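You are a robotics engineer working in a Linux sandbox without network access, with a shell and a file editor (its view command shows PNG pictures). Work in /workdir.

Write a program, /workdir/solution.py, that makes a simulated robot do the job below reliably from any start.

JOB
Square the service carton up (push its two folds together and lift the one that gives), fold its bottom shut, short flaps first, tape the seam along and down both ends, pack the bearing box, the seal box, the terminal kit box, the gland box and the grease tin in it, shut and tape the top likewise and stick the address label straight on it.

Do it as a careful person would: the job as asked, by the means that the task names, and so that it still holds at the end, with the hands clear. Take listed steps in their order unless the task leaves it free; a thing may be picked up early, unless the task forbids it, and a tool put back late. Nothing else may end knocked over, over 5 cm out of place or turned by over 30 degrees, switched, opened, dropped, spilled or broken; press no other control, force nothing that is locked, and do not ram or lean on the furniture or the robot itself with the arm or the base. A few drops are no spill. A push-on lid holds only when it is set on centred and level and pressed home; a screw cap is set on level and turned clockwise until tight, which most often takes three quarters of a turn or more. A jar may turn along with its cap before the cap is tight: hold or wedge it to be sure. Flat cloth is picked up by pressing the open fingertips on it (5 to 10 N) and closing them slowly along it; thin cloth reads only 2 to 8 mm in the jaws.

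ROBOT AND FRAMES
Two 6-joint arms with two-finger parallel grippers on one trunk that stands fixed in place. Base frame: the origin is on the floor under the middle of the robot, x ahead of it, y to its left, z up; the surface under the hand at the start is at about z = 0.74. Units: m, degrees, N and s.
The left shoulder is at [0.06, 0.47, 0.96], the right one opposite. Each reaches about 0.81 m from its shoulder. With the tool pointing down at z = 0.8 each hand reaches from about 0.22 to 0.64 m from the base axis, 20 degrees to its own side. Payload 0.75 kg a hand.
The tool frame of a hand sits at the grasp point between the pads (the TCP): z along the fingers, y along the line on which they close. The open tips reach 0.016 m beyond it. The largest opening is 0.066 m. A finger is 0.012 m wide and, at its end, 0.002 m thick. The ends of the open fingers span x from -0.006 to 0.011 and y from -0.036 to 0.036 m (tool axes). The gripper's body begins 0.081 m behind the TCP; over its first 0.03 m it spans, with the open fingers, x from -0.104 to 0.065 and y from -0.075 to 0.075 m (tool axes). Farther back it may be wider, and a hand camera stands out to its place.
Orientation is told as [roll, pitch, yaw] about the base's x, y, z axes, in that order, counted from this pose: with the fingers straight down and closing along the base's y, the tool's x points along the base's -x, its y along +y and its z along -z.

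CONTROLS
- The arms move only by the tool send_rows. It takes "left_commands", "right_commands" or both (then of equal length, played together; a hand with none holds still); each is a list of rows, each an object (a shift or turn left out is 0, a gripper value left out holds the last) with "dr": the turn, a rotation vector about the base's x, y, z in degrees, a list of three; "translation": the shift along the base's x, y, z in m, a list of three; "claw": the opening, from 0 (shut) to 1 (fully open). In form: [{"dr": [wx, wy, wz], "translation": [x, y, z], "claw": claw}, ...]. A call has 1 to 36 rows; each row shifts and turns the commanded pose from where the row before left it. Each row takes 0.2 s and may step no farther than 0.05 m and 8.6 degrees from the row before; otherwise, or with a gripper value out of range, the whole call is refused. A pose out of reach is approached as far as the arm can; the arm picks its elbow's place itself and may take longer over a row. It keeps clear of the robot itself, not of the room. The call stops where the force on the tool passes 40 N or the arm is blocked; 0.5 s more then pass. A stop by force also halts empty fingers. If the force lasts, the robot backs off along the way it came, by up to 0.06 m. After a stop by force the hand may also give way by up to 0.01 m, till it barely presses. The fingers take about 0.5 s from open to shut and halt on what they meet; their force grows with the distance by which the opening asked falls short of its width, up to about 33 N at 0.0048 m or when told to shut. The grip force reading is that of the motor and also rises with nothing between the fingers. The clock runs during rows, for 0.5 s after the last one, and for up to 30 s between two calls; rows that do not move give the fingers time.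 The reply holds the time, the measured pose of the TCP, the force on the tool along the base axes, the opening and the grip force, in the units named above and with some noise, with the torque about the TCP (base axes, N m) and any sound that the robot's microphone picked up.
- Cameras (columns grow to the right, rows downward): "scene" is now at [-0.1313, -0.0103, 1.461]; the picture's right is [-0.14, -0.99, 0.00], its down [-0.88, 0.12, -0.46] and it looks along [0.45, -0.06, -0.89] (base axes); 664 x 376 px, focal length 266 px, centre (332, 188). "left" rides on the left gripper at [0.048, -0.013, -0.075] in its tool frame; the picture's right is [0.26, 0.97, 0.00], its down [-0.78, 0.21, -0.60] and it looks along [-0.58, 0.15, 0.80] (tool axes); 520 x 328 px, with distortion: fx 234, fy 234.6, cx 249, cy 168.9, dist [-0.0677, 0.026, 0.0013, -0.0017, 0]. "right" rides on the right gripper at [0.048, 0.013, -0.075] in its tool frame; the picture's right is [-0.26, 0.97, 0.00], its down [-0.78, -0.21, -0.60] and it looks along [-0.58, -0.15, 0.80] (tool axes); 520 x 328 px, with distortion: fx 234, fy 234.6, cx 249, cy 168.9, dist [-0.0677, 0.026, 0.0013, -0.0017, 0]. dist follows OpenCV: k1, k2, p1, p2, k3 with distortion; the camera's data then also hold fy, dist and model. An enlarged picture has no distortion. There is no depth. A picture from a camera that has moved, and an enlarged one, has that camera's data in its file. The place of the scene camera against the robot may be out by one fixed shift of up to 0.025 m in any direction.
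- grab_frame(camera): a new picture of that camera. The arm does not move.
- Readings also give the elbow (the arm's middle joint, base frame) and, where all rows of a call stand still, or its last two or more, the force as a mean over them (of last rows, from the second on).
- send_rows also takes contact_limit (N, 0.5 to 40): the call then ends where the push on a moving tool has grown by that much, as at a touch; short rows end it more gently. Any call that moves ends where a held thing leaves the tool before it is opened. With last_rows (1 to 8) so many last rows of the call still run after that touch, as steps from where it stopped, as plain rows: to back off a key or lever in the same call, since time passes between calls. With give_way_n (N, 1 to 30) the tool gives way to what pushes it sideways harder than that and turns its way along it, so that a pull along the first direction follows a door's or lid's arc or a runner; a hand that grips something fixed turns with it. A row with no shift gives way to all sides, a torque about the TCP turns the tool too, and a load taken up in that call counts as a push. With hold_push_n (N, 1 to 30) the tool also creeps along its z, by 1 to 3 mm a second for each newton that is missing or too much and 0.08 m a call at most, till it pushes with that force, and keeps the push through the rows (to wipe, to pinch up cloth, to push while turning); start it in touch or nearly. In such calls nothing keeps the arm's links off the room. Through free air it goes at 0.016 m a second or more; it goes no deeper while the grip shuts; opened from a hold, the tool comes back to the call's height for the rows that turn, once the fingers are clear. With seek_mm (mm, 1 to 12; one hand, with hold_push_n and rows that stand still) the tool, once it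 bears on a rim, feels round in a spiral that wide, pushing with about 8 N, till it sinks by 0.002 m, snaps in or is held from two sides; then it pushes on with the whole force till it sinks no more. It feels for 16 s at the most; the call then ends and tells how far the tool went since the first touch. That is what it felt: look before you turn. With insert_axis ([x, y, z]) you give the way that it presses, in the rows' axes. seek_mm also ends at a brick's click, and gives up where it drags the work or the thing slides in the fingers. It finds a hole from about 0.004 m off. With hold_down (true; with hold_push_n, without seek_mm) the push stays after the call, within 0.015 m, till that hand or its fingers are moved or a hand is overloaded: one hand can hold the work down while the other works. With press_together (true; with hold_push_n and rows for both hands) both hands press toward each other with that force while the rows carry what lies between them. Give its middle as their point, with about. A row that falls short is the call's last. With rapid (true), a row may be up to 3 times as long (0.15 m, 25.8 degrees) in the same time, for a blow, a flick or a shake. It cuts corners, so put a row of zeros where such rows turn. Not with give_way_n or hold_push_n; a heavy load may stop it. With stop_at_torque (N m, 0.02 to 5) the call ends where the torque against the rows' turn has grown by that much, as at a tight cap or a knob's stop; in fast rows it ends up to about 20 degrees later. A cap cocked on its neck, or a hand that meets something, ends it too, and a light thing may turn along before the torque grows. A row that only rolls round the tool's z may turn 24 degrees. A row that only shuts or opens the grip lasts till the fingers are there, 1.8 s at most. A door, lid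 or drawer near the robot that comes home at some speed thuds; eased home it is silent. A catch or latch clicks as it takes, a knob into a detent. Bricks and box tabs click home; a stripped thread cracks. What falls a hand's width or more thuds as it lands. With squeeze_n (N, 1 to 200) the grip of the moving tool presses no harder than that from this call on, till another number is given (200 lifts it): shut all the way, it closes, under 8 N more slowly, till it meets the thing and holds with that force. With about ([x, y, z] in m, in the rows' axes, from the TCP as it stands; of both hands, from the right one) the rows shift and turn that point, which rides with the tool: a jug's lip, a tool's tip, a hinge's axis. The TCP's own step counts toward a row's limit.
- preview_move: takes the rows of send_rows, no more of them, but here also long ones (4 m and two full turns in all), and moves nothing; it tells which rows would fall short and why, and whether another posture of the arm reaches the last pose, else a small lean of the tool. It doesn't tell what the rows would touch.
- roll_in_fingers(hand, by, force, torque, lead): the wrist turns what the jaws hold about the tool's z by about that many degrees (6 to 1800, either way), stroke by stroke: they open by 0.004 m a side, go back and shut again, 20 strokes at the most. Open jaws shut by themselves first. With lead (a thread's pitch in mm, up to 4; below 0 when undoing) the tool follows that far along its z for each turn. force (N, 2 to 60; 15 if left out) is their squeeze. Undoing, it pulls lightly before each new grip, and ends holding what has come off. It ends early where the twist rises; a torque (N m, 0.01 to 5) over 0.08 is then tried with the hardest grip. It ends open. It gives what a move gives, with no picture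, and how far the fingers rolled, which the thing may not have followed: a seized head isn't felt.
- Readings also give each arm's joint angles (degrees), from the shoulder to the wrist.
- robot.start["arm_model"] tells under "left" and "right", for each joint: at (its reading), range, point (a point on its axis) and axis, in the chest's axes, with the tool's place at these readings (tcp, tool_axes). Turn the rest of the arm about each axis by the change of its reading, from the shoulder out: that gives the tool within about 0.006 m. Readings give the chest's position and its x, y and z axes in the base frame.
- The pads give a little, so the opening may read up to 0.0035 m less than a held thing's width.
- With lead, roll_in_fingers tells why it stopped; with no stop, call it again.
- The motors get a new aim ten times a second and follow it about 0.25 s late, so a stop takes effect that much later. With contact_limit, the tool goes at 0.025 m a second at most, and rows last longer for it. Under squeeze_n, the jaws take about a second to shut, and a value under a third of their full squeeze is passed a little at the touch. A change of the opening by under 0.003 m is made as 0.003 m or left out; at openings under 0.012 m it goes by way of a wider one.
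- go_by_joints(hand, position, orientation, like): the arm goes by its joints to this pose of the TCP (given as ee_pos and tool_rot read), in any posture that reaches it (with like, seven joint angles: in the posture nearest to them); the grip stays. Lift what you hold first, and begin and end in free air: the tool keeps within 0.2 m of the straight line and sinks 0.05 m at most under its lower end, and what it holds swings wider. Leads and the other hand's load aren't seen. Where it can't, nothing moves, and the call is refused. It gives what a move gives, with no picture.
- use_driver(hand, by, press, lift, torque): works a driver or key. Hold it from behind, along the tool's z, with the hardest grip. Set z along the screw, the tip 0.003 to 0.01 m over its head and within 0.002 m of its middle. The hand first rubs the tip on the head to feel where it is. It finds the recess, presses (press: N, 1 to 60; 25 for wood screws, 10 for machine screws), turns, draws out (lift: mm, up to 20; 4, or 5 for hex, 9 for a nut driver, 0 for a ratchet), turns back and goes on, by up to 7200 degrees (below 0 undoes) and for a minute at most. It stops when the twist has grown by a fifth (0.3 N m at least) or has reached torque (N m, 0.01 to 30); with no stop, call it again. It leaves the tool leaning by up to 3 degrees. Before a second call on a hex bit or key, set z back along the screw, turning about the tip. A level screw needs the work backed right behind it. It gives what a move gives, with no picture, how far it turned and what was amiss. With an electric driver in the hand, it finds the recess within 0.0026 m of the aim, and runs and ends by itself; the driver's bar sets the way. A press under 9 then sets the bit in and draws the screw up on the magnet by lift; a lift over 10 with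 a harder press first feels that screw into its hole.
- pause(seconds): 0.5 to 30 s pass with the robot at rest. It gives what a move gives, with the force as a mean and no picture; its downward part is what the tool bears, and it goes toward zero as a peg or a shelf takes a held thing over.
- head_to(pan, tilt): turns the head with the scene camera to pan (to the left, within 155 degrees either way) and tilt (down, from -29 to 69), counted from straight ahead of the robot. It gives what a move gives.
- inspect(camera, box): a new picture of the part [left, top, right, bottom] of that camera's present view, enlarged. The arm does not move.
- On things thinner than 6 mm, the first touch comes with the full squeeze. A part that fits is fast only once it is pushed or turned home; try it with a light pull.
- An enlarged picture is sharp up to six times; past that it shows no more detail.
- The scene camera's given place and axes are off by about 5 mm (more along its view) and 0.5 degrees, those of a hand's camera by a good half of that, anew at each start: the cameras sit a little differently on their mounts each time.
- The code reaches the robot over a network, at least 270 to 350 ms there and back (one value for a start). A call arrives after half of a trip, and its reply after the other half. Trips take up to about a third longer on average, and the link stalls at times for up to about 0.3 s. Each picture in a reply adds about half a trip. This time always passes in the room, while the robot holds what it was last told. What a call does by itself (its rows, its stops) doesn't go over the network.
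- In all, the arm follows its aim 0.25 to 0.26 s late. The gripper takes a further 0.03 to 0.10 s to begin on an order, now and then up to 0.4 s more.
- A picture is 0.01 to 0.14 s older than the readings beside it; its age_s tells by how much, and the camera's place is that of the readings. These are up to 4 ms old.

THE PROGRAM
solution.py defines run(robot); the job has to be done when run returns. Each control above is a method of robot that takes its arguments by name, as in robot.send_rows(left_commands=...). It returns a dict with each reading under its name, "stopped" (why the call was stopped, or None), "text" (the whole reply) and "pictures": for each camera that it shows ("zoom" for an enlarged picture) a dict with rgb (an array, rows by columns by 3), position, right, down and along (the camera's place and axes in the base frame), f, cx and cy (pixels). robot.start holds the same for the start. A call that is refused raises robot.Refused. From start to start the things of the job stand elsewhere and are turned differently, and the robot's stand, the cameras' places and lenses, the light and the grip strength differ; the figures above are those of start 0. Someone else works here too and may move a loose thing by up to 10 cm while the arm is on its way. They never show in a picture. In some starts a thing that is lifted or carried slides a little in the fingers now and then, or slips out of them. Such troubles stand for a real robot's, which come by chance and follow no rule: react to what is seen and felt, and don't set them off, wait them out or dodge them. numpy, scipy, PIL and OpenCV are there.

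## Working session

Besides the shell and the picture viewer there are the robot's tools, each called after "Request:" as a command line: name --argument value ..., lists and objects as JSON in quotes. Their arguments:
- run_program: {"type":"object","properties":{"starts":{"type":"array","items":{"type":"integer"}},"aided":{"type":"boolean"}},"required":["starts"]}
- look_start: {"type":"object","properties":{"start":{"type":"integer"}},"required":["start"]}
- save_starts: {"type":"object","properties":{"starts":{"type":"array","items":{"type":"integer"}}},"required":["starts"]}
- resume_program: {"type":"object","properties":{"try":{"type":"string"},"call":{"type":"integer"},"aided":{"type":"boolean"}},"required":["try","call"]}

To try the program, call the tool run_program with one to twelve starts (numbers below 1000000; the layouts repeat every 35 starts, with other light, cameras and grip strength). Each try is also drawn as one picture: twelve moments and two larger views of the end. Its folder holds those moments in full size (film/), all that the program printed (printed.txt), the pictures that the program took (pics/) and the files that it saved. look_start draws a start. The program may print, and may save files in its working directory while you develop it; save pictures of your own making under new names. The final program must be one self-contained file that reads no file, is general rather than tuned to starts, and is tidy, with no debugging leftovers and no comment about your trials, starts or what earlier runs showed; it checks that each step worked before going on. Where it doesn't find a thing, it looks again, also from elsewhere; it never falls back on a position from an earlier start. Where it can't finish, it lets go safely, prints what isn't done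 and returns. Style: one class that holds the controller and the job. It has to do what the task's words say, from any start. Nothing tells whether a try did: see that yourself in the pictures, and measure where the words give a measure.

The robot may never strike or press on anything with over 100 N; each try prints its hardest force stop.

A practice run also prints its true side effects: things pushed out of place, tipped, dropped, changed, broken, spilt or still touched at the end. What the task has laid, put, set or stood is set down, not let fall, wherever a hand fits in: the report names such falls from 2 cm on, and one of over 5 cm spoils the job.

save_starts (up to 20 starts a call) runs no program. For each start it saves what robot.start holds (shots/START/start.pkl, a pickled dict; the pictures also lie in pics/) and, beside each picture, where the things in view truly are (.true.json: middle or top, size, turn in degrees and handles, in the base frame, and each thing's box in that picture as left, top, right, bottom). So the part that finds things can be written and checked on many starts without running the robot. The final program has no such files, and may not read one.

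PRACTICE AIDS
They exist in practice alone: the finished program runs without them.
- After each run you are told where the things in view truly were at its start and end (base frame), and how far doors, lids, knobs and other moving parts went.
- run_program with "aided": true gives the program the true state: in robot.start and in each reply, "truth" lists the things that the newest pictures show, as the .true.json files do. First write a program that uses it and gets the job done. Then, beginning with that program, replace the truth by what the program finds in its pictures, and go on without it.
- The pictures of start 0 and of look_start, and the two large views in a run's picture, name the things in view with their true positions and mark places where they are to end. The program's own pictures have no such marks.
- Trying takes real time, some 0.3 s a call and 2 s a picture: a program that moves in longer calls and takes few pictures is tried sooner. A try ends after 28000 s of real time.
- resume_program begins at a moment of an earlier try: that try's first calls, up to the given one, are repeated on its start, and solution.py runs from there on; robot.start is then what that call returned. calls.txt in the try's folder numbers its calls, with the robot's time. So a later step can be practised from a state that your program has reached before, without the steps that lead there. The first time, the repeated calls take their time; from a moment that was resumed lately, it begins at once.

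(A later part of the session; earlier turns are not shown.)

```bash
cd /workdir; cat src/20_eyes.py src/30_erect.py
```

```text
    # ---- The cameras ----

    def snap(self, camera, box=None):
        """A picture without distortion, with the camera's pose as it reads."""
        reply = self.call('inspect', camera=camera, box=box) if box else self.call('grab_frame', camera=camera)
        picture, = reply['pictures'].values()
        view = dict(camera=camera, rgb=picture['rgb'].astype('f4'), eye=vec(picture['position']),
                    axes=np.c_[picture['right'], picture['down'], picture['along']],
                    focal=vec(picture['f'], picture.get('fy', picture['f'])), centre=vec(picture['cx'], picture['cy']))
        if picture.get('dist') is not None:
            lens = np.r_[np.c_[np.diag(view['focal']), view['centre']], [Z]]
            maps = cv2.initUndistortRectifyMap(lens, vec(picture['dist']), None, lens, view['rgb'].shape[1::-1], cv2.CV_32F)
            view['rgb'] = sample(view['rgb'], np.dstack(maps))
        if camera in HANDS:
            point, rotation = self.read_pose(camera)
            view.update(joints=inverse(camera, (point, rotation), self.bend[camera]),
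                        eye=(view['eye'] - point) @ rotation, axes=rotation.T @ view['axes'])
        return view

    def corrected(self, view):
        camera = view['camera']
        point, rotation = self.true_pose(camera, view['joints']) if camera in HANDS else (ZERO, np.eye(3))
        shift, turn = self.error[camera][2:4] if camera in HANDS else self.error[camera]
        return dict(view, eye=point + rotation @ (view['eye'] + shift), axes=rotation @ spin(turn) @ view['axes'])

    def look(self, camera):
        return self.corrected(self.snap(camera))

    def zoom_box(self, point, radius):
        """The part of the scene camera's view that holds a ball of this radius."""
        view = self.corrected(self.overview)
        size = vec(view['rgb'].shape[1::-1])
        half = size * np.clip(radius * view['focal'][1] / np.linalg.norm(point - view['eye']) / size[1], 1 / 12, .5)
        middle = np.clip(project(view, point), half, size - half)
        return np.r_[middle - half, middle + half].round().astype(int).tolist()

    def zoom(self, point, radius):
        return self.corrected(self.snap('scene', self.zoom_box(point, radius)))

    def search(self, view, shape, likeness, around, half_size, yaws, cell=.003):
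        """The place near `around` at which a shape best covers the pixels of its colour, and how well (up to 1)."""
        height = max(part[:, 2].max() for part in shape)
        xs, ys = (middle + np.arange(-half, half, cell) for middle, half in zip(around, half_size))
        ground = np.dstack([*np.meshgrid(xs, ys, indexing='ij'), np.full((len(xs), len(ys)), BENCH + height)])
        score = np.nan_to_num(likeness(self.balanced(view, sample(view['rgb'], project(view, ground))))).astype('f4')
        half, best = int(max(np.abs(part).max() for part in shape) * 1.3 / cell) + 12, (-1, None)
        for yaw in yaws:
            rays = np.concatenate(placed(shape, (*around[:2], yaw))) - view['eye']
            hits = view['eye'] + rays * (BENCH + height - view['eye'][2]) / rays[:, 2:]
            inside = silhouette((hits[:, :2] - around[:2])[:, ::-1] / cell + half, shape, (2 * half + 1,) * 2)[0]
            border = cv2.dilate(inside, np.ones((7, 7))) - inside
            match = cv2.filter2D(score, -1, inside / inside.sum() - border / border.sum(), borderType=cv2.BORDER_CONSTANT)
            i, j = np.unravel_index(match.argmax(), match.shape)
            best = max(best, (match[i, j], (xs[i], ys[j], yaw)))
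        return vec(best[1]), best[0]

    def balanced(self, view, colours):
        """Colours as multiples of the bench's."""
        bench = sample(view['rgb'], project(view, block(np.arange(.32, .62, .01), np.arange(-.6, .6, .01), [BENCH])))
        return colours / np.nanmedian(bench, 0)

    def locate(self, shape, guess, views, tint=WARM, reach=20, doubt=(.02, .02, 5)):
        place = fit_outline(lambda values: (placed(shape, values), views), vec(guess), vec(doubt), tint, reach)
        return place, max(confirmed(view, placed(shape, place), tint) for view in views)

    def find(self, thing):
        """A thing's place, from the scene camera; None if it is not seen."""
        place, match = self.search(self.look('scene'), thing.patch, thing.likeness, vec(.47, 0), (.33, .7), thing.yaws)
        view = self.zoom(placed([np.concatenate(thing.outline)], place)[0].mean(0), .17)
        place, share = self.locate(thing.outline, place, [view], thing.tint)
        self.drawn(thing.name, [view], placed(thing.outline, place), place, match, share)  #dev
        return place if match > .3 and share > .4 else None

    def reach_over(self, hand, thing, waypoint):
        """Brings a hand to `waypoint(place)` over a thing and gives its place, as seen from there."""
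        for _ in range(5):
            place = self.find(thing)
            if place is not None:
                self.travel(**{hand: waypoint(place)}, rest=3)
                view = self.look(hand)
                seen, share = self.locate(thing.outline, place, [view], thing.tint, doubt=(.008, .008, 4))
                self.drawn(thing.name, [view], placed(thing.outline, seen), seen, share)  #dev
                if share > .45:
                    return seen
            self.park(hand)
        raise Trouble(f'the {thing.name} is not found')

    def calibration_poses(self, hand, target, count=9):
        """Poses that show the target, with the joints set as differently as may be."""
        poses = [facing(hand, vec(x, target[1] + y * SIDE[hand], z), target, roll)
                 for x, y, z, roll in product((.24, .33, .42, .51), (-.1, .02, .14, .26), (1, 1.1, 1.18), range(0, 360, 45))]
        poses = [pose for pose in poses if self.reachable(hand, pose, 14) and lowest(pose) > .92
                 and (pose[0] + HULL @ pose[1].T)[:, 0].max() < .6 and np.linalg.norm(pose[0] - target) > .22]
        joints = vec([self.joints(hand, pose) for pose in poses])
        apart = np.linalg.norm((joints[:, None] - joints) * (2, 2, 2, 1, 1.5, .7), axis=2)
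        chosen = [np.argmin(np.abs(joints - self.joints(hand, self.goal[hand])).sum(1))]
        while len(chosen) < count:
            chosen.append(apart[chosen].min(0).argmax())
        for i in range(1, count):
            chosen[i:] = sorted(chosen[i:], key=lambda other: apart[chosen[i - 1], other])
        return [poses[i] for i in chosen]

    def fit_errors(self, place, views):
        """Finds the arms' and cameras' errors from pictures of the flat carton."""
        def model(values):
            rows = values.reshape(-1, 3)
            self.error = {LEFT: rows[1:7], RIGHT: rows[7:13], 'scene': rows[13:]}
            return placed(flat_carton(), rows[0]), [self.corrected(view) for view in views]

        guess = np.r_[[place], self.error[LEFT], self.error[RIGHT], self.error['scene']].ravel()
        values = fit_outline(model, guess, np.r_[[(.03, .03, 3)], ARM_DOUBT, ARM_DOUBT, SCENE_DOUBT].ravel(), WARM, 45)
        shape, views = model(values)
        return values[:3], [confirmed(view, shape, WARM) for view in views]

    # ---- The carton ----

    def on_carton(self, point, rotation, force=ZERO, offset=TIP):
        """A waypoint given in the carton's axes."""
        turn = rz(self.carton[2])
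        return at(spot(self.carton) + turn @ point, turn @ rotation, turn @ force, offset)

    def on_flap(self, wall, angle, rotation, radius=.06, gap=.005, push=0., aside=ZERO, offset=TIP):
        """A waypoint off the outer face of an upper flap that is folded in by `angle`."""
        c, s = cos_sin(angle)
        normal = wall * c + Z * s
        point = crease(wall, self.rim) + (Z * c - wall * s) * radius + normal * gap + aside
        return self.on_carton(point, rotation, -normal * push, offset)

    def carton_point(self, hand, offset=TIP):
        """Where a point of the tool is, in the carton's axes."""
        point, rotation = self.pose(hand)
        return (point + rotation @ offset - spot(self.carton)) @ rz(self.carton[2])

    def lookout(self, hand):
        if self.bend[hand] < 0:
            return shifted(self.true_pose(hand, vec(0, -10, 115, 0, -25, 0)))
        return facing(hand, vec(.27, .33 * SIDE[hand], 1.17), spot(self.site, .08))

    def park(self, *hands):
        self.travel(**{hand: self.lookout(hand) for hand in hands or HANDS}, claw=1)

    def flip_wrist(self, hand):
        self.park(hand)
        self.bend[hand] *= -1
        self.restart_arm(hand, self.lookout(hand))

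    def find_carton(self, shape, guess, doubt, hands=HANDS):
        """Updates the carton's place from the lookouts, and gives the values that set its shape."""
        self.park(*hands)
        for reach in (20, 35):
            views = [self.zoom(spot(self.carton, .1), .22), *map(self.look, hands)]
            values = fit_outline(lambda values: (placed(shape(values[3:]), values), views), np.r_[self.carton, guess],
                                 np.r_[.02, .02, 6, doubt], WARM, reach)
            shares = sorted(confirmed(view, placed(shape(values[3:]), values), WARM) for view in views)
            self.drawn('carton', views, placed(shape(values[3:]), values), values, shares)  #dev
            if shares[1] > .35:
                self.carton = values[:3]
                return values[3:]
            self.carton = self.search(self.look('scene'), shape(guess), tan, self.carton, (.2, .2),
                                      self.carton[2] + np.arange(-40, 41, 4))[0]
        raise Trouble('the carton is not seen as it should be')

    def find_standing(self, short, long, doubt=12, hands=HANDS):
        return self.find_carton(lambda flaps: standing_carton(self.rim, flaps), np.repeat((short, long), 2), [doubt] * 4, hands)

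    def find_flat(self):
        self.overview = self.snap('scene')
        place, match = self.search(self.corrected(self.overview), flat_carton(), tan, vec(.45, 0), (.35, .6),
                                   range(-135, -44, 3), .004)
        self.log('flat', place, match)  #dev
        if match < .4:
            raise Trouble('the flat carton is not in sight')
        return place

    def calibrate(self):
        """Learns the arms' and the cameras' errors from pictures of the flat carton."""
        for hand in HANDS:
            self.restart_arm(hand, at(vec(.25, .45 * SIDE[hand], 1.08), aim(-30 * SIDE[hand], 15)))
        self.call('head_to', pan=0, tilt=55)
        place = self.find_flat()
        middle = placed([vec([[.085, 0, .01]])], place)[0][0]
        views = [self.snap('scene', self.zoom_box(middle, .2))]
        for hand in HANDS:
            for pose in self.calibration_poses(hand, middle):
                self.travel(**{hand: pose}, claw=1, rest=3)
                views.append(self.snap(hand))
            self.park(hand)
        self.carton, shares = self.fit_errors(place, views)
        self.site = vec(max(SITE[0], self.carton[0] - .05), *SITE[1:])
        self.log('calibrated', self.carton, np.round(shares, 2), self.error)  #dev
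        if shares[0] < .4 or np.median(shares) < .5:
            raise Trouble('the pictures of the flat carton do not agree')

    def square_up(self):
        """Pushes the two folds together, lifts the right one and takes it well past square, as the card springs back."""
        u = rz(self.carton[2]) @ X
        pusher, finger = aim(180, 20, 90), vec(0, -.02, .016)
        end = np.clip(self.carton[1] + .045, .04, .17)      # how far the carton is slid to the right in the end
        room = max(end, .11)                                # and meanwhile, for the left hand to lean away from it

        def swing(angle):
            c, s = cos_sin(angle)
            return vec(c - 1, 0, s - .035) * .17

        def backing(point, lean=8, force=ZERO):
            return self.on_carton(point, spin(X * max(0, 16 - lean / 2)) @ aim(0, lean), force)

        def opened(angle, force, slid=0., lean=8, height=0., press=0., gap=0.):
            push, up_wall = -unit(X * .41 + swing(angle)) * force, vec(1 / np.tan(np.radians(angle)), 0, 1) * height
            return (backing(stop + X * (slid - gap) + up_wall, lean, -push * X * (gap == 0) - Z * 8 * (height == 0)),
                    self.on_carton(fold + X * slid + swing(angle), pusher, push - Z * press, finger))

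        def corner(angle, force=0., press=0.):
            return self.on_carton(fold + swing(angle) + vec(end + .004, 0, -.002), spin(X * 20) @ aim(180, 6, 90),
                                  -X * force - Z * press, vec(0, -OPENING / 2, .016))

        def span():
            return np.linalg.norm(self.carton_point(RIGHT, finger) - self.carton_point(LEFT))

        self.travel(backing(vec(-.132, 0, .12)), self.on_carton(vec(.304, 0, .12), pusher, offset=finger),
                    claw={LEFT: 0, RIGHT: .6})
        self.shift(-Z * .09, -Z * .09, speed=.1)
        self.settle(*HANDS)
        self.shift(-Z * .02, -Z * .02, speed=.05)
        self.feel(*HANDS)
        beside, stop = self.goal[RIGHT], self.carton_point(LEFT)
        self.log('bench', stop, self.carton_point(RIGHT, finger))  #dev
        for hover in (.009, .0105, .0075, .009, .012, .006):
            self.move(backing(stop, force=-Z * 5), shifted(beside, Z * hover))
            self.settle(RIGHT)
            for _ in range(14):
                self.shift(right=-u * .004, speed=.03)
                self.settle(RIGHT, rounds=1, along=(Y, Z))
                if self.lag(RIGHT) @ u < -.006:
                    break
            stop, fold = self.carton_point(LEFT), self.carton_point(RIGHT, finger)
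            self.move(*opened(2, 16), rows=4, sliding=0)
            flat = span()
            self.note('pushed', stop, fold, flat)  #dev
            for angle, force in ((6, 18), (13, 15), (20, 11), (30, 7)):
                self.move(*opened(angle, force), rows=4, speed=.05)
                self.note('angle', angle, span() - flat, self.carton_point(RIGHT, finger) - fold - swing(angle), picture=angle > 25)  #dev
            if -.017 < span() - flat < -.006:
                break
            self.move(*opened(2, 6), speed=.05)
            self.move(right=shifted(beside, Z * .03))
        else:
            raise Trouble('the carton does not open')
        for stage in ((42, 5), (48, 4, 0, 10, .003), (54, 4, .035, 22, .004), (64, 3, .07, 36, .007), (77, 3, .1, 47, .009),
                      (86, 3, room, 52, .01), (88, 2.5, room, 52, .01, 12), (88, 2.5, room, 52, .015, 12, .012),
                      (88, 2.5, room, 38, .07, 12, .012), (88, 2.5, room, 38, .07, 12), (88, 2.5, room, 38, .07),
                      (88, 2.5, end, 38, .07), (102, 2.5, end, 38, .07), (102, 1, end, 38, .07, 7)):
            self.move(*opened(*stage), rows=4, speed=.05)
            self.note('open', stage[0])  #dev
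        self.move(right=corner(103, 1, 8), claw=1, rows=3)
        self.shift(left=Z * .06 - u * .14)
        self.move(right=[corner(110, 1, 5), corner(120, 0, 4), corner(130, 0, 4), corner(137, 0, 5)], rows=3, speed=.05)
        self.call('pause', seconds=5)
        self.note('over')  #dev
        self.move(right=[corner(angle) for angle in (127, 117, 107, 97)], speed=.06)
        self.shift(right=u * .02 + Z * .03)
        self.shift(right=u * .06 + Z * .05)
        self.carton = self.carton + np.r_[u[:2] * end, 0]
        self.slant, = self.find_carton(lambda slant: lying_carton(*slant), [8], [10])
        if abs(self.slant) > 30:
            raise Trouble('the carton has not stayed open')

    def stand_up(self):
        """Takes the open carton by its short bottom flaps and stands it, bottom up, on its top flaps."""
        start, upright = self.carton, vec(self.site[0] - .025, self.site[1] + .015, -90)

        def holding(hand, tip, lift=0., back=0., slant=0.):
            c, s = cos_sin(tip)
            along, across = spin(Y * slant) @ Z, spin(Y * slant) @ X * -SIDE[hand]
            flap = spin(along * SIDE[hand] * -40 * np.clip((tip - 30) / 50, 0, 1)) @ -Y
            fingers = -flap * np.sin(np.radians(62)) - along * np.cos(np.radians(62))
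            body = spin(-X * tip)
            rotation = body @ np.c_[np.cross(np.cross(fingers, -along), fingers), np.cross(fingers, -along), fingers]
            point = vec(-.122 * SIDE[hand], -.047, 0) + flap * .059 + along * .04 - fingers * back
            middle = vec(np.radians(slant) * .087, 0, .089 * c + .137 * s + lift)
            place = start + (upright - start) * (min(1, tip / 35), min(1, tip / 35), tip / 90)
            return at(spot(place) + rz(place[2]) @ (middle + body @ point), rz(place[2]) @ unit(rotation.T).T)

        def both(*stages, **options):
            self.move(*([holding(hand, *stage) for stage in stages] for hand in HANDS), **options)

        self.travel(*(holding(hand, 0, .03, .07, self.slant) for hand in HANDS), claw=.8)
        both((0, 0, .06, self.slant))
        self.settle(*HANDS)
        both((0, 0, 0, self.slant), speed=.06)
        self.settle(*HANDS)
        self.grip(0, *HANDS)
        self.note('gripped', self.opening(LEFT), self.opening(RIGHT))  #dev
        self.load = dict.fromkeys(HANDS, (.6, ZERO))
        both((0, .04), speed=.08)
        both((15, .04), (30, .04), (45, .04), (60, .03), (75, .025), (90, .02), turning=30)
        self.load = dict.fromkeys(HANDS, (0, ZERO))
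        self.note('stood', self.opening(LEFT), self.opening(RIGHT))  #dev
        both((90, 0), speed=.04)
        self.feel(*HANDS, lag=.003)
        self.grip(.5, *HANDS)
        self.shift(vec(0, .03, .035), vec(0, -.03, .035))
        self.shift(vec(0, .05, .02), vec(0, -.05, .02))
        self.carton = upright
        self.find_standing(-15, 0)

    def fold_short_flaps(self, deepest):
        """Folds both at once, and holds them far past square until their creases have set."""
        def flaps(angle, push=0.):
            lean = np.interp(angle, (0, 60, 90, 145), (8, 20, 28, 18))
            radius = np.interp(angle, (-45, -20, 0, 30, 60), (.095, .072, .06, .056, .054))     # keeps the carton down
            return [self.on_flap(-X * SIDE[hand], angle, aim(90 - 90 * SIDE[hand], lean), radius, push=push) for hand in HANDS]

        self.travel(*(shifted(waypoint, Z * .06) for waypoint in flaps(-45)), claw=1)
        self.move(*flaps(-45))
        self.settle(*HANDS)
        for angle in (-30, -15, 0, 15, 30, 45, 60, 75, 90, 105, 120, (120 + deepest) / 2, deepest):
            self.move(*flaps(angle, np.interp(angle, (-30, 0, 90, 145), (0, 2.5, 3, 4.5))), speed=.05, rows=2)
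            self.note('short', angle, picture=angle in (60, 90, 120))  #dev
            if angle > 50:
                self.settle(*HANDS, along=[Y])      # the grippers only just pass between the long flaps
        self.call('pause', seconds=20)
        self.note('short')  #dev
        for angle in (120, 90, 70, 50):
            self.move(*flaps(angle, 2 * (angle > 90)), speed=.08)
        self.shift(vec(0, .04, .07), vec(0, -.04, .07))

    def fold_short_bottom_flaps(self):
        self.fold_short_flaps(146)
        self.find_standing(90, 0, 5)

    def turn_lengthwise(self):
        """Takes the carton by its front flap and turns it till the seam points away from the robot."""
        def holding(share, lift=0.):
            place = self.carton + (self.site - self.carton) * share
            return at(spot(place, self.rim + .056 + lift) - rz(place[2]) @ Y * HALF_CARTON[1], aim(place[2], -15 * (1 - share)))

        self.travel(right=holding(0, .05), claw=.7)
        self.settle(RIGHT)
        self.move(right=holding(0), speed=.06)
        self.grip(0, RIGHT)
        self.move(right=[holding(share, .005) for share in np.linspace(0, 1, 7)] + [holding(1)], turning=25)
        self.grip(.6, RIGHT)
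        self.move(right=holding(1, .06))
        self.carton = self.site
        self.find_standing(90, 0, 5)

    def fold_long_bottom_flaps(self):
        """Folds one after the other, each while the other hand backs the carton up."""
        rotations = {LEFT: aim(-90, 55), RIGHT: aim(90, 45)}

        def flap(hand, angle, radius=.066, gap=.004, push=0.):
            return self.on_flap(Y * SIDE[hand], angle, rotations[hand], radius, gap, push)

        def fold(hand, other, height):
            for angle, push in ((0, 0), (15, 6), (30, 6), (50, 5), (70, 4), (86, 4)):
                self.move(**{hand: flap(hand, angle, push=push), other: flap(other, 0, height, .003, push * cos_sin(angle)[0])},
                          speed=.04, rows=3)
            self.note('long', self.lag(hand))  #dev

        self.travel(flap(LEFT, 0, .1, .06), flap(RIGHT, 0, .11, .06))
        self.move(flap(LEFT, -20), flap(RIGHT, 0, .025, .025))
        self.settle(*HANDS)
        fold(LEFT, RIGHT, .025)
        self.move([flap(LEFT, 70), flap(LEFT, 40), flap(LEFT, 0, .04, .02), flap(LEFT, 0, -.012, .02)],
                  [flap(RIGHT, 0, .025, .015), flap(RIGHT, 0, gap=.012)])
        fold(RIGHT, LEFT, -.012)
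        self.move([flap(LEFT, 0, -.012, .03), flap(LEFT, 0, .1, .04)],
                  [flap(RIGHT, 70), flap(RIGHT, 40), flap(RIGHT, 0, .1, .04)], speed=.1)
        self.find_standing(90, 48)

    def hold_flaps(self):
        """Brings both long flaps down and leaves the left hand's fingers on them, one on each."""
        def left(angle, gap=.008, push=0.):
            return self.on_flap(Y, angle, aim(0, 40), .06, gap, push, vec(-.03, -OPENING / 2, 0))

        def right(angle, radius=.06, gap=.008, push=0.):
            return self.on_flap(-Y, angle, aim(90, 45), radius, gap, push, X * .07)

        self.travel(shifted(left(45, .04), Z * .03), right(0, .1, .03), claw={LEFT: 1, RIGHT: .4})
        self.move(left(45, .04), right(45, gap=.02))
        self.settle(*HANDS)
        self.move(right=[right(angle, push=(angle - 30) / 10) for angle in (45, 60, 75, 90)], speed=.05)
        self.move([left(angle, push=(angle - 30) / 6) for angle in (45, 60, 75, 90)], speed=.05)
        self.move(right=[right(90, gap=.03), right(0, .1, .06)])
        self.settle(LEFT, along=[Y])
        self.note('held', self.carton_point(LEFT))  #dev
        self.find_standing(90, 90, 3, [RIGHT])
```

```bash
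cd /workdir; cat src/40_tape.py src/90_run.py; cat dev/wrap.py dev/go.py dev/last.sh dev/build.sh dev/dry.py dev/post.py dev/ed.py
```

```text
    # ---- The tape gun ----

    def with_gun(self, point, rotation, force=ZERO, part=ROLLER):
        """The right hand's waypoint that has a part of the gun at `point`."""
        origin, axes = self.gun_in_hand
        return at(point, rotation @ axes.T, force, origin + axes @ part)

    def gun_raising(self, lift=0.):
        """The gun's way from lying to upright. Its heel stays on the bench at first, or it would droop in the fingers."""
        heel, yaw = placed([GUN_HEEL], self.gun_place)[0], self.gun_place[2]
        upright = self.with_gun(vec(.43, -.38, BENCH + .08), gun_rotation(self.site[2], 75))
        return [self.with_gun(heel - X * pull + Z * lift * roll / 60, gun_rotation(yaw - turn, pitch, roll), part=GUN_HEEL)
                for pull, turn, pitch, roll in ((0, 0, 0, 10), (0, 0, 6, 20), (.01, 3, 11, 35), (.03, 8, 15, 48), (.05, 15, 20, 60))
                ] + [upright]

    def take_gun(self):
        """Takes it with the wrist bent back and the hand turned round, as only so no joint meets its end along the seam."""
        def over(place, height=.07):
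            return at(placed([GUN_GRIP], place)[0], gun_rotation(place[2], 0, 10) @ aim(180), offset=Z * height)

        self.flip_wrist(RIGHT)
        self.gun_place = self.reach_over(RIGHT, GUN, over)
        self.move(right=over(self.gun_place, .04), claw=.6)
        self.settle(RIGHT)
        self.move(right=over(self.gun_place, .002), speed=.05)
        self.settle(RIGHT)
        self.grip(0, RIGHT)
        self.note('gun gripped', self.opening(RIGHT), at=spot(self.gun_place))  #dev
        self.gun_in_hand = -aim(180) @ GUN_GRIP, aim(180)
        self.load[RIGHT] = 2, ZERO
        *on_bench, upright = self.gun_raising()
        self.move(right=on_bench, turning=25)
        self.load[RIGHT] = 4, vec(.06, -.02, 0)
        self.move(right=upright, turning=25, rest=3)
        self.measure_gun()

    def measure_gun(self):
        """Sees how the gun sits in the fingers."""
        point, rotation = self.pose(RIGHT)
        views = [self.zoom(point - Z * .04, .16), self.look(RIGHT)]

        def model(values):
            axes = aim(180) @ spin(values[3:])
            self.gun_in_hand = aim(180) @ values[:3] - axes @ GUN_GRIP, axes
            return [point + (self.gun_in_hand[0] + part @ axes.T) @ rotation.T for part in GUN.outline], views

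        values = fit_outline(model, np.zeros(6), vec(.004, .001, .004, 4, 6, 2), WARM, 20)
        shape, _ = model(values)
        self.drawn('tape gun', views, shape, values, [confirmed(view, shape, WARM) for view in views])  #dev

    def put_gun_back(self):
        upright, *on_bench = self.gun_raising(.012)[::-1]
        self.move(right=[shifted(upright, Z * .1), upright], turning=25)
        self.move(right=on_bench[0], turning=25)
        self.load[RIGHT] = 2, ZERO
        self.move(right=on_bench[1:], turning=25)
        self.load[RIGHT] = 0, ZERO
        self.shift(right=-Z * .005, speed=.03)
        self.grip(.6, RIGHT)
        self.shift(right=-self.goal[RIGHT][1] @ Z * .08)
        self.flip_wrist(RIGHT)

    def tape_seam(self):
        """Rolls the tape up the far end, along the seam and down the near end, and cuts it there."""
        turn, end = rz(self.carton[2]), .124 + ROLLER_RADIUS

        def roller(u, height, pitch, force=ZERO, w=0.):
            point = spot(self.carton, self.rim + .002) + turn @ vec(u, w, height)
            return self.with_gun(point, gun_rotation(self.carton[2], pitch), turn @ force)

        def roll(waypoint, *along):
            self.move(right=waypoint, speed=.03, turning=15, rows=3)
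            self.settle(RIGHT, rounds=1, along=along)
            self.roller('roll')  #dev

        def round_edge(*waypoints):
            self.trim[RIGHT] = np.zeros(6)
            self.move(right=list(waypoints), speed=.03, turning=15)
            self.settle(RIGHT)
            self.roller('edge')  #dev

        def beside_seam(height, press=0.):
            return self.on_carton(vec(0, .06, self.rim + .002 + height), aim(-90, 45), -Z * press)

        self.move(right=[roller(.17, .03, 100, w=-.16), roller(.17, 0, 105), roller(end + .012, -.056, 120)])
        self.settle(RIGHT)
        self.move(right=roller(end, -.056, 120), speed=.03)
        for height, pitch, force in ((-.056, 120, 7), (-.04, 120, 7), (-.025, 120, 7), (-.012, 118, 7), (0, 115, 6.5), (.008, 113, 5)):
            roll(roller(end, height, pitch, -X * force), Y, Z)
        round_edge(roller(end - .003, .016, 110), roller(end - .014, .018, 105))
        for u in (.118, .09, .065, .04):
            roll(roller(u, ROLLER_RADIUS, 100, -Z * 5.5), Y)
        self.shift(left=Z * .025)
        self.move([shifted(self.goal[LEFT], turn @ vec(-.04, .09, .03)), beside_seam(.04), beside_seam(.012)])
        self.move(beside_seam(0, 12), rows=4)
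        self.note('side')  #dev
        for u, pitch in ((.01, 88), (-.02, 74), (-.05, 60), (-.08, 48), (-.105, 39), (-.121, 35)):
            roll(roller(u, ROLLER_RADIUS, pitch, -Z * 5.5), Y)
        round_edge(roller(.008 - end, .016, 33), roller(-.008 - end, .01, 32), roller(-.008 - end, -.004, 32))
        for height in (-.004, -.02, -.036, -.052):
            roll(roller(-end, height, 34, X * 7), Y, Z)
        for pitch in (42, 50, 57, 64):
            roll(roller(-end, -.052, pitch, X * 4), Z)
        self.move(right=roller(-end - .03, -.045, 55), speed=.03)
        self.roller('away')  #dev
        self.move(right=[roller(-end - .03, .04, 55), roller(-end, .04, 65, w=-.16)])
        self.shift(left=Z * .05)
        self.park(LEFT)
        self.note('taped')  #dev

    # ---- The job ----

    def steps(self):
        return [('find the carton', self.calibrate),
                ('square the carton up', self.square_up),
                ('stand it bottom up', self.stand_up),
                ('fold the short bottom flaps', self.fold_short_bottom_flaps),
                ('turn it lengthwise', self.turn_lengthwise),
                ('fold the long bottom flaps', self.fold_long_bottom_flaps),
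                ('hold the bottom shut', self.hold_flaps),
                ('take the tape gun', self.take_gun),
                ('tape the bottom', self.tape_seam),
                ('put the tape gun back', self.put_gun_back)]


import sys; sys.path.insert(0,'/workdir/dev')
import harness, pickle, os, time, traceback
np.set_printoptions(precision=3,suppress=True,linewidth=250)
def fmt(a):
    if isinstance(a,dict): return ' '.join(f'{k}:{fmt(v)}' for k,v in a.items())
    if isinstance(a,(np.ndarray,list,tuple)): return '['+' '.join(fmt(x) for x in np.ravel(a))+']'
    if isinstance(a,(float,np.floating)): return f'{a*1e3:.0f}m' if 0<abs(a)<1.3 and a!=1 else f'{a:.1f}'.replace('.0','')
    return str(a)
class Dev(Packer):
    out=None; truth={}; pictures=True; folder='.'
    def log(s,*a):
        if Dev.out and s.robot.n>=s.robot._quiet: print(f'[{s.robot.n}]',*map(fmt,a),file=Dev.out,flush=True)
    def call(s,control,**kw):
        r=Packer.call(s,control,**kw)
        for t in r.get('truth') or []: Dev.truth[t['name'].replace('service carton','c').strip()]=t
        if r.get('heard'): s.log('heard',r['heard'])
        if r['stopped'] or 'out of reach' in r['text']: s.log('STOP',r['stopped'],[l for l in r['text'].split('\n') if 'reach' in l or 'clear' in l][:2])
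        return r
    def state(s):
        o=[]; T=Dev.truth
        if 'c' in T:
            c=T['c']; up=c['tilt']>45 and 'c inside' in T
            o.append(fmt(vec(*(T['c inside']['top'] if up else c['centre']),(T['c inside'] if up else c)['yaw'],c['tilt'])))
        return ' '.join(o+sorted(''.join(w[0] for w in n.split()[1:3])+f"={t['now']:.0f}" for n,t in T.items() if n.startswith('c ') and 'now' in t and n not in('c back wall','c left wall') and abs(t['now'])>1))
    def note(s,*a,picture=True,at=None,radius=.22):
        if picture and Dev.pictures: s.zoom(spot(s.carton,.1) if at is None else at,radius)
        s.log(*a,'| lag',*[' '.join('%.0f'%x for x in s.lag(h)*1e3)+';' for h in HANDS],*(['|',s.state()] if picture else []))
    def thing(s,name):
        t=Dev.truth.get(name) or Dev.truth.get('red '+name); return t and vec(*t['centre'],t['yaw'],t['tilt'])
    def drawn(s,name,views,shape,*a):
        s.log(name,*a,'|',s.state() if name=='carton' else s.thing(name))
        if not Dev.out or s.robot.n<s.robot._quiet: return
        ims=[]
        for v in views:
            im=np.nan_to_num(v['rgb'])[:,:,::-1].astype('u1').copy(); px=project(v,np.concatenate(shape))
            for rim in silhouette(px,shape,im.shape[:2])[1]: cv2.polylines(im,[(px[rim]*16).astype('i4')],True,(255,0,255),1,cv2.LINE_AA,4)
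            ims.append(cv2.resize(im,(int(im.shape[1]*328/im.shape[0]),328)))
        cv2.imwrite(f"{Dev.folder}/fit_{s.robot.n:04d}_{name.split()[0]}.png",np.hstack(ims))
def drive(robot,replay=None,first=0,upto=0,last=99,quiet=None):
    "first: step to begin with, from the checkpoint of the try 'replay'; calls up to 'upto' are replayed"
    R=harness.Rec(robot,replay,upto); R._quiet=upto if quiet is None else quiet; s=Dev(R)
    if replay:
        d=harness.rundir(replay); ck=pickle.load(open(d+'/check.pkl','rb')); n,state,Dev.truth=pickle.loads(ck[first]); s.__dict__.update(state); R.n=n
        ck={k:v for k,v in ck.items() if k<=first}
        for e in R._log[1:n+1]: R._w(e)
    else: ck={}
    drive.R=R; drive.s=s; steps=s.steps()
    for i,(name,step) in list(enumerate(steps))+[(len(steps),('end',None))]:
        if i<first: continue
        ck[i]=pickle.dumps((R.n,{k:v for k,v in s.__dict__.items() if k!='robot'},Dev.truth))
        if robot: pickle.dump(ck,open('check.pkl','wb'))
        if i>last or not step: break
        s.log('STEP',i,name,'t',s.reading['t'])
        try: step()
        except Trouble as e:
            s.log('TROUBLE',e,traceback.format_exc().split('\n')[3:12:2] if 0 else [f.lineno for f in traceback.extract_tb(e.__traceback__)]); print('TROUBLE',name,e)
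            if robot: s.snap('scene')
            return
    s.log('END t',s.reading['t'])
def rollernote(s,*a,picture=True):
    "roller in carton axes: by the program, by the truth"
    turn=rz(s.carton[2]); p,R=s.pose(RIGHT); o,A=s.gun_in_hand; G=R@A; mine=(p+R@(o+A@ROLLER)-spot(s.carton,s.rim))@turn
    if picture: s.zoom(p+R@(o+A@ROLLER),.1)
    t=Dev.truth.get('red tape gun'); g=turn.T@G; out=['mine',mine,'pitch %.0f side %.1f tilt %.1f'%(np.degrees(np.arctan2(-g[2,0],g[0,0])),np.degrees(g[1,0]),np.degrees(g[2,2]))]
    if picture and t:
        C=vec(t['centre']); d=(vec(t['handles'][0])-C)@turn; pitch=np.degrees(np.arctan2(d[2],-d[0]))+10.3; c=Dev.truth['c inside']
        r=(C+gun_rotation(s.carton[2],pitch)@vec(.142,-.051,0)-vec(*c['top'][:2],BENCH+s.rim))@turn-Y*d[1]*1.5
        out+=['true',r,'pitch %.0f'%pitch,s.state()]
    s.log(*a,*out,'lag',s.lag(RIGHT)@turn,'F',vec(s.reading['right_ft_force'])@turn)
Dev.roller=rollernote
"""go.py [try first_step [max_call]] [-l last_step] [-x extra.py]: writes solution.py; with a try, finds the call to resume from."""
import sys,os,subprocess
sys.path.insert(0,'/workdir/dev'); import harness
a=sys.argv[1:]; opt=lambda k,d:(a.pop(a.index(k)+1),a.remove(k))[0] if k in a else d
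last=int(opt('-l',99)); extra=opt('-x',None); show=opt('-s',None)
subprocess.run('/workdir/dev/build.sh'); src=open('/workdir/dev/job.py').read()+open('/workdir/dev/wrap.py').read()+(open(extra).read() if extra else '')
rep=None; first=upto=0
if a:
    rep=os.path.basename(harness.rundir(a[0])); first=int(a[1]); g={'__name__':'x'}; exec(compile(src,'solution','exec'),g)
    if show: g['Dev'].out=sys.stdout; g['Dev'].folder='/workdir/dev/fits'; os.makedirs('/workdir/dev/fits',exist_ok=True)
    try: g['drive'](None,rep,first,int(a[2]) if len(a)>2 else 10**9,last,quiet=int(show or 0)); upto=g['drive'].R.n
    except harness.Mismatch as m: upto=m.args[0]; print(m.args)
    except AttributeError as e:
        if 'NoneType' not in str(e): raise
        upto=int(a[2])
    print('resume',rep,upto)
else: compile(src,'solution','exec')
if not show: open('/workdir/solution.py','w').write(src+f"\n\ndef run(robot):\n    Dev.out=open('dbg.txt','w'); drive(robot,{rep!r},{first},{upto},{last})\n")
#!/bin/bash
# last.sh [npics] [cols] [scale] [lines] [try]: the newest try's log, and a montage of its last pictures
d=$(ls -d /workdir/runs/${5}*/ | sort -V | tail -1); echo $d
tail -n ${4:-40} $d/dbg.txt | cut -c1-260
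[ "${1:-6}" != 0 ] && python3 /workdir/dev/mont.py /workdir/dev/v.png ${2:-3} ${3:-0.8} $(ls $d/pics/*.png | sort -V | tail -${1:-6})
true
#!/bin/bash
cat /workdir/src/*.py > /workdir/dev/job.py
"""Kinematic dry run: every step on a robot that follows exactly, over all known layouts; reports reach and joint margins."""
import sys,glob,json,subprocess; sys.path.insert(0,'/workdir/dev'); subprocess.run('/workdir/dev/build.sh')
from job import *
np.set_printoptions(precision=3,suppress=True,linewidth=250)
import pickle
def layouts():
    out={}
    for s in range(25):
        T={}
        for f in glob.glob(f'/workdir/shots/{s}/pics/*.true.json'):
            j=json.load(open(f))
            for t in (j if isinstance(j,list) else j.get('things',j.get('truth'))): T[t['name']]=t
        out[s]=T
    return out
class Dry(Packer):
    def __init__(s,T):
        class R: start={h+k:v for h in HANDS for k,v in(('_ee_pos',[.3,.3*SIDE[h],1.05]),('_tool_rot',[0,0,0]))}
        Packer.__init__(s,R); s.T=T; s.seen={}; s.step=''; s.pushed=dict.fromkeys(HANDS,ZERO); s.jaws=dict.fromkeys(HANDS,.066)
    def log(s,*a,**k): pass
    note=drawn=roller=log
    def measure_gun(s): pass
    def reach_over(s,hand,thing,wp):
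        p=s.where(thing); s.travel(**{hand:wp(p)}); return p
    def where(s,thing):
        if thing is GUN:
            r=np.random.default_rng(s.n); yaw=r.uniform(-18,28); g=vec(r.uniform(.38,.53),r.uniform(-.52,-.36)); return vec(*(g-(rz(yaw)@GUN_GRIP)[:2]),yaw)
        t=s.T[thing.name]; return vec(*t['centre'][:2],t['yaw'])
    def call(s,*a,**k): return {}
    def pose(s,h): return s.goal[h][:2]
    def opening(s,h): return .004
    def lead(s,h,w,way):
        q=s.joints(h,w); m=np.minimum(q-JOINT_LOW,JOINT_HIGH-q); m[4]=min(m[4],abs(q[4])); r=s.seen.setdefault((s.step,h),[0,999,0,0]); r[0]=max(r[0],stretch(h,w))
        if np.isnan(q).any(): raise Trouble(f'{h} out of reach {w[0]} {stretch(h,w):.3f}')
        if m.min()<r[1]: r[1:3]=m.min(),(m.argmin()+1)*np.sign(q[m.argmin()]-60)
        r[3]=max(r[3],(w[0]+HULL@w[1].T)[:,0].max()); return w[:2]
    def send(s,ticks,claws,options):
        for h,st in ticks[-1].items(): s.goal[h],s.last_way[h],s.command[h]=st
    def settle(s,*a,**k): pass
    def feel(s,*a,**k): pass
    def find_carton(s,shape,guess,doubt,hands=HANDS): s.park(*hands); return vec(guess)
    def find_flat(s): t=s.T['service carton']; return vec(*t['centre'][:2],t['yaw'])
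    def snap(s,*a): return None
    def zoom_box(s,*a): return None
    def fit_errors(s,p,v): return p,[1]
    def lag(s,h): return rz(s.carton[2])@X*-.007 if s.step.startswith('square') else ZERO
if __name__=='__main__':
    import importlib,os
    if os.path.exists('/workdir/dev/dry_more.py'): exec(open('/workdir/dev/dry_more.py').read())
    worst={}; only=[int(x) for x in sys.argv[2:]]; first=int(sys.argv[1]) if len(sys.argv)>1 else 0
    for n,T in layouts().items():
        if 'service carton' not in T or (only and n not in only): continue
        s=Dry(T); s.n=n
        for i,(name,step) in enumerate(s.steps()):
            s.step=name
            try: step()
            except Trouble as e:
                import traceback; print(n,name,e,[f.lineno for f in traceback.extract_tb(e.__traceback__)][1:3]); break
        names=[x[0] for x in s.steps()]
        for k,r in s.seen.items():
            if names.index(k[0])<first: continue
            w=worst.setdefault(k,[(0,),(999,),(0,)]); w[0]=max(w[0],(round(r[0],3),n)); w[1]=min(w[1],(round(r[1]),int(r[2]),n)); w[2]=max(w[2],(round(r[3],2),n))
    for k,w in worst.items(): print(f'{k[0]:32}{k[1]:6}','stretch %.3f (%d)'%w[0],'margin %d q%d (%d)'%w[1],'x %.2f (%d)'%w[2])
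"helpers for looking at a try afterwards"
import sys; sys.path.insert(0,'/workdir/dev')
exec(open('/workdir/dev/job.py').read()+open('/workdir/dev/wrap.py').read())
def state(run,step=None):
    R=harness.Rec(None,run,10**9); R._quiet=10**9; s=Dev(R); ck=pickle.load(open(harness.rundir(run)+'/check.pkl','rb'))
    n,st,Dev.truth=pickle.loads(ck[max(ck) if step is None else step]); s.__dict__.update(st); R.n=n; return s,R._log
def upto(s,L,n):
    for _,_,r in L[:n+1]:
        if isinstance(r,dict):
            s.reading.update(r)
            for t in r.get('truth') or []: Dev.truth[t['name'].replace('service carton','c').strip()]=t
def views(s,L,a,b=10**9):
    "corrected views of the picture calls a..b, by call number"
    out={}
    class F:
        Refused=harness.OffRefused; n=0; _quiet=1
        def __getattr__(f,k): return lambda **kw: harness.unpack(cur[2])
    s.robot=F()
    for n,cur in enumerate(L):
        if n>b: break
        if isinstance(cur[2],dict): s.reading.update(cur[2])
        if n>=a and cur[0] in('grab_frame','inspect'):
            out[n]=s.corrected(s.snap(cur[1]['camera'],cur[1].get('box'))); out[n]['hands']={h:s.pose(h) for h in HANDS}; out[n]['truth']={t['name']:t for t in cur[2].get('truth') or []}
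    return out
def overlay(V,shapes,out='/workdir/dev/v.png',cols=3,scale=1):
    ims=[]
    for v,shape in zip(V,shapes if isinstance(shapes[0],list) else [shapes]*len(V)):
        im=cv2.resize(np.nan_to_num(v['rgb'])[:,:,::-1].astype('u1'),None,fx=scale,fy=scale,interpolation=cv2.INTER_CUBIC); px=(project(v,np.concatenate(shape))+.5)*scale-.5
        for rim in silhouette(px,shape,im.shape[:2])[1]: cv2.polylines(im,[(px[rim]*16).astype('i4')],True,(255,0,255),1,cv2.LINE_AA,4)
        c=np.zeros((int(376*scale),int(664*scale),3),'u1'); c[:im.shape[0],:im.shape[1]]=im[:c.shape[0],:c.shape[1]]; ims.append(c)
    ims+=[ims[0]*0]*(-len(ims)%cols); cv2.imwrite(out,np.vstack([np.hstack(ims[i:i+cols]) for i in range(0,len(ims),cols)]))
"sub(a,b): replaces a unique text in src/*.py; between(a,b,new): from a up to b. Failures are reported, the rest goes on."
import glob
def _file(a,files):
    hit=[f for f in files or sorted(glob.glob('/workdir/src/*.py')) if a in open(f).read()]
    if len(hit)!=1 or open(hit[0]).read().count(a)!=1: print('FAILED',len(hit),repr(a[:90])); return None
    return hit[0]
def sub(a,b,f=None):
    f=_file(a,f and [f])
    if f: s=open(f).read(); open(f,'w').write(s.replace(a,b))
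def between(a,b,new,f=None):
    f=_file(a,f and [f])
    if f: s=open(f).read(); i=s.index(a); j=s.index(b,i) if b else len(s); open(f,'w').write(s[:i]+new+s[j:])
```

```bash
cd /workdir; python3 dev/go.py
```

```text
(no output)
```

Request:
run_program --starts '[21]' --aided true

```text
start 21: the program ran to its end; ended at 440 s after 228 calls; force stops 0; side effects: sp carton back bottom is still touched; sp carton front bottom is still touched; picture: runs/071_start21/film.png
truly, at the start (base frame, m): service carton middle [0.44, 0.035, 0.742], turned -90.0 degrees; bearing box middle [0.418, 0.226, 0.757], turned -71.0 degrees; service carton inside top [0.395, 0.035, 0.828], turned -90.0 degrees; seal box middle [0.474, 0.336, 0.752], turned 170.0 degrees; terminal kit box middle [0.316, 0.41, 0.758], turned 76.0 degrees; gland box middle [0.322, 0.205, 0.756], turned 61.0 degrees; grease tin middle [0.32, -0.32, 0.758], turned -90.0 degrees; address label middle [0.59, 0.28, 0.815], turned -90.0 degrees; service carton front bottom flap middle [0.346, 0.035, 0.742], turned to 0.0 degrees (shut 90.0, open 0.0); service carton left bottom flap middle [0.35, 0.07, 0.749], turned to 0.0 degrees (shut 90.0, open 0.0); service carton back bottom flap middle [0.346, -0.135, 0.752], turned to 0.0 degrees (shut 90.0, open 0.0); service carton left wall middle [0.44, 0.07, 0.749], turned to 2.0 degrees (shut 90.0, open 0.0); service carton back wall middle [0.44, -0.135, 0.752], turned to 178.0 degrees (shut 90.0, open 0.0); label feeder middle [0.616, 0.28, 0.777], turned -90.0 degrees; service carton left top flap middle [0.53, 0.07, 0.749], turned to 0.0 degrees (shut 90.0, open 0.0); service carton front top flap middle [0.534, 0.035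, 0.742], turned to 0.0 degrees (shut 90.0, open 0.0)
truly, at the end (base frame, m): service carton middle [0.358, -0.123, 0.876], turned -26.0 degrees; bearing box middle [0.418, 0.226, 0.757], turned -71.0 degrees; service carton inside top [0.396, -0.045, 0.921], turned -26.0 degrees; seal box middle [0.474, 0.336, 0.752], turned 170.0 degrees; terminal kit box middle [0.316, 0.41, 0.758], turned 76.0 degrees; gland box middle [0.322, 0.206, 0.756], turned 61.0 degrees; grease tin middle [0.32, -0.32, 0.758], turned -90.0 degrees; address label middle [0.59, 0.28, 0.815], turned -90.0 degrees; service carton left bottom flap middle [0.327, -0.014, 0.921], turned to 92.5 degrees (shut 90.0, open 0.0); service carton front bottom flap middle [0.377, -0.084, 0.927], turned to 90.3 degrees (shut 90.0, open 0.0); service carton back bottom flap middle [0.42, -0.009, 0.927], turned to 90.3 degrees (shut 90.0, open 0.0); service carton left wall middle [0.289, 0.006, 0.876], turned to 87.7 degrees (shut 90.0, open 0.0); service carton right bottom flap middle [0.47, -0.079, 0.921], turned to 92.5 degrees (shut 90.0, open 0.0); service carton back wall middle [0.439, 0.03, 0.876], turned to 92.3 degrees (shut 90.0, open 0.0); service carton left top flap middle [0.289, 0.006, 0.786], turned to 0.0 degrees (shut 90.0, open 0.0); service carton right wall middle [0.508, -0.099, 0.876], turned to 87.7 degrees (shut 90.0, open 0.0)
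truly, parts that move: service carton front bottom flap turns from 90 (shut) to 0 (open) degrees: 0 at the start, -0.2 to 90.3 on the way, 90.3 at the end; service carton left bottom flap turns from 90 (shut) to 0 (open) degrees: 0 at the start, -39.6 to 151.7 on the way, 92.5 at the end; service carton back bottom flap turns from 90 (shut) to 0 (open) degrees: 0 at the start, 0 to 90.3 on the way, 90.3 at the end; service carton left wall turns from 90 (shut) to 0 (open) degrees: 2 at the start, 2 to 135 on the way, 87.7 at the end; service carton back wall turns from 90 (shut) to 0 (open) degrees: 178 at the start, 45 to 178 on the way, 92.3 at the end; service carton left top flap turns from 90 (shut) to 0 (open) degrees: 0 at the start, 0 to 0 on the way, 0 at the end; service carton front top flap turns from 90 (shut) to 0 (open) degrees: 0 at the start, 0 to 1.7 on the way, 0.1 at the end; service carton back top flap turns from 90 (shut) to 0 (open) degrees: 0 at the start, -0.5 to 3.9 on the way, 2.1 at the end
TROUBLE take the tape gun go_by_joints was refused: it found no way there; nothing moved
```

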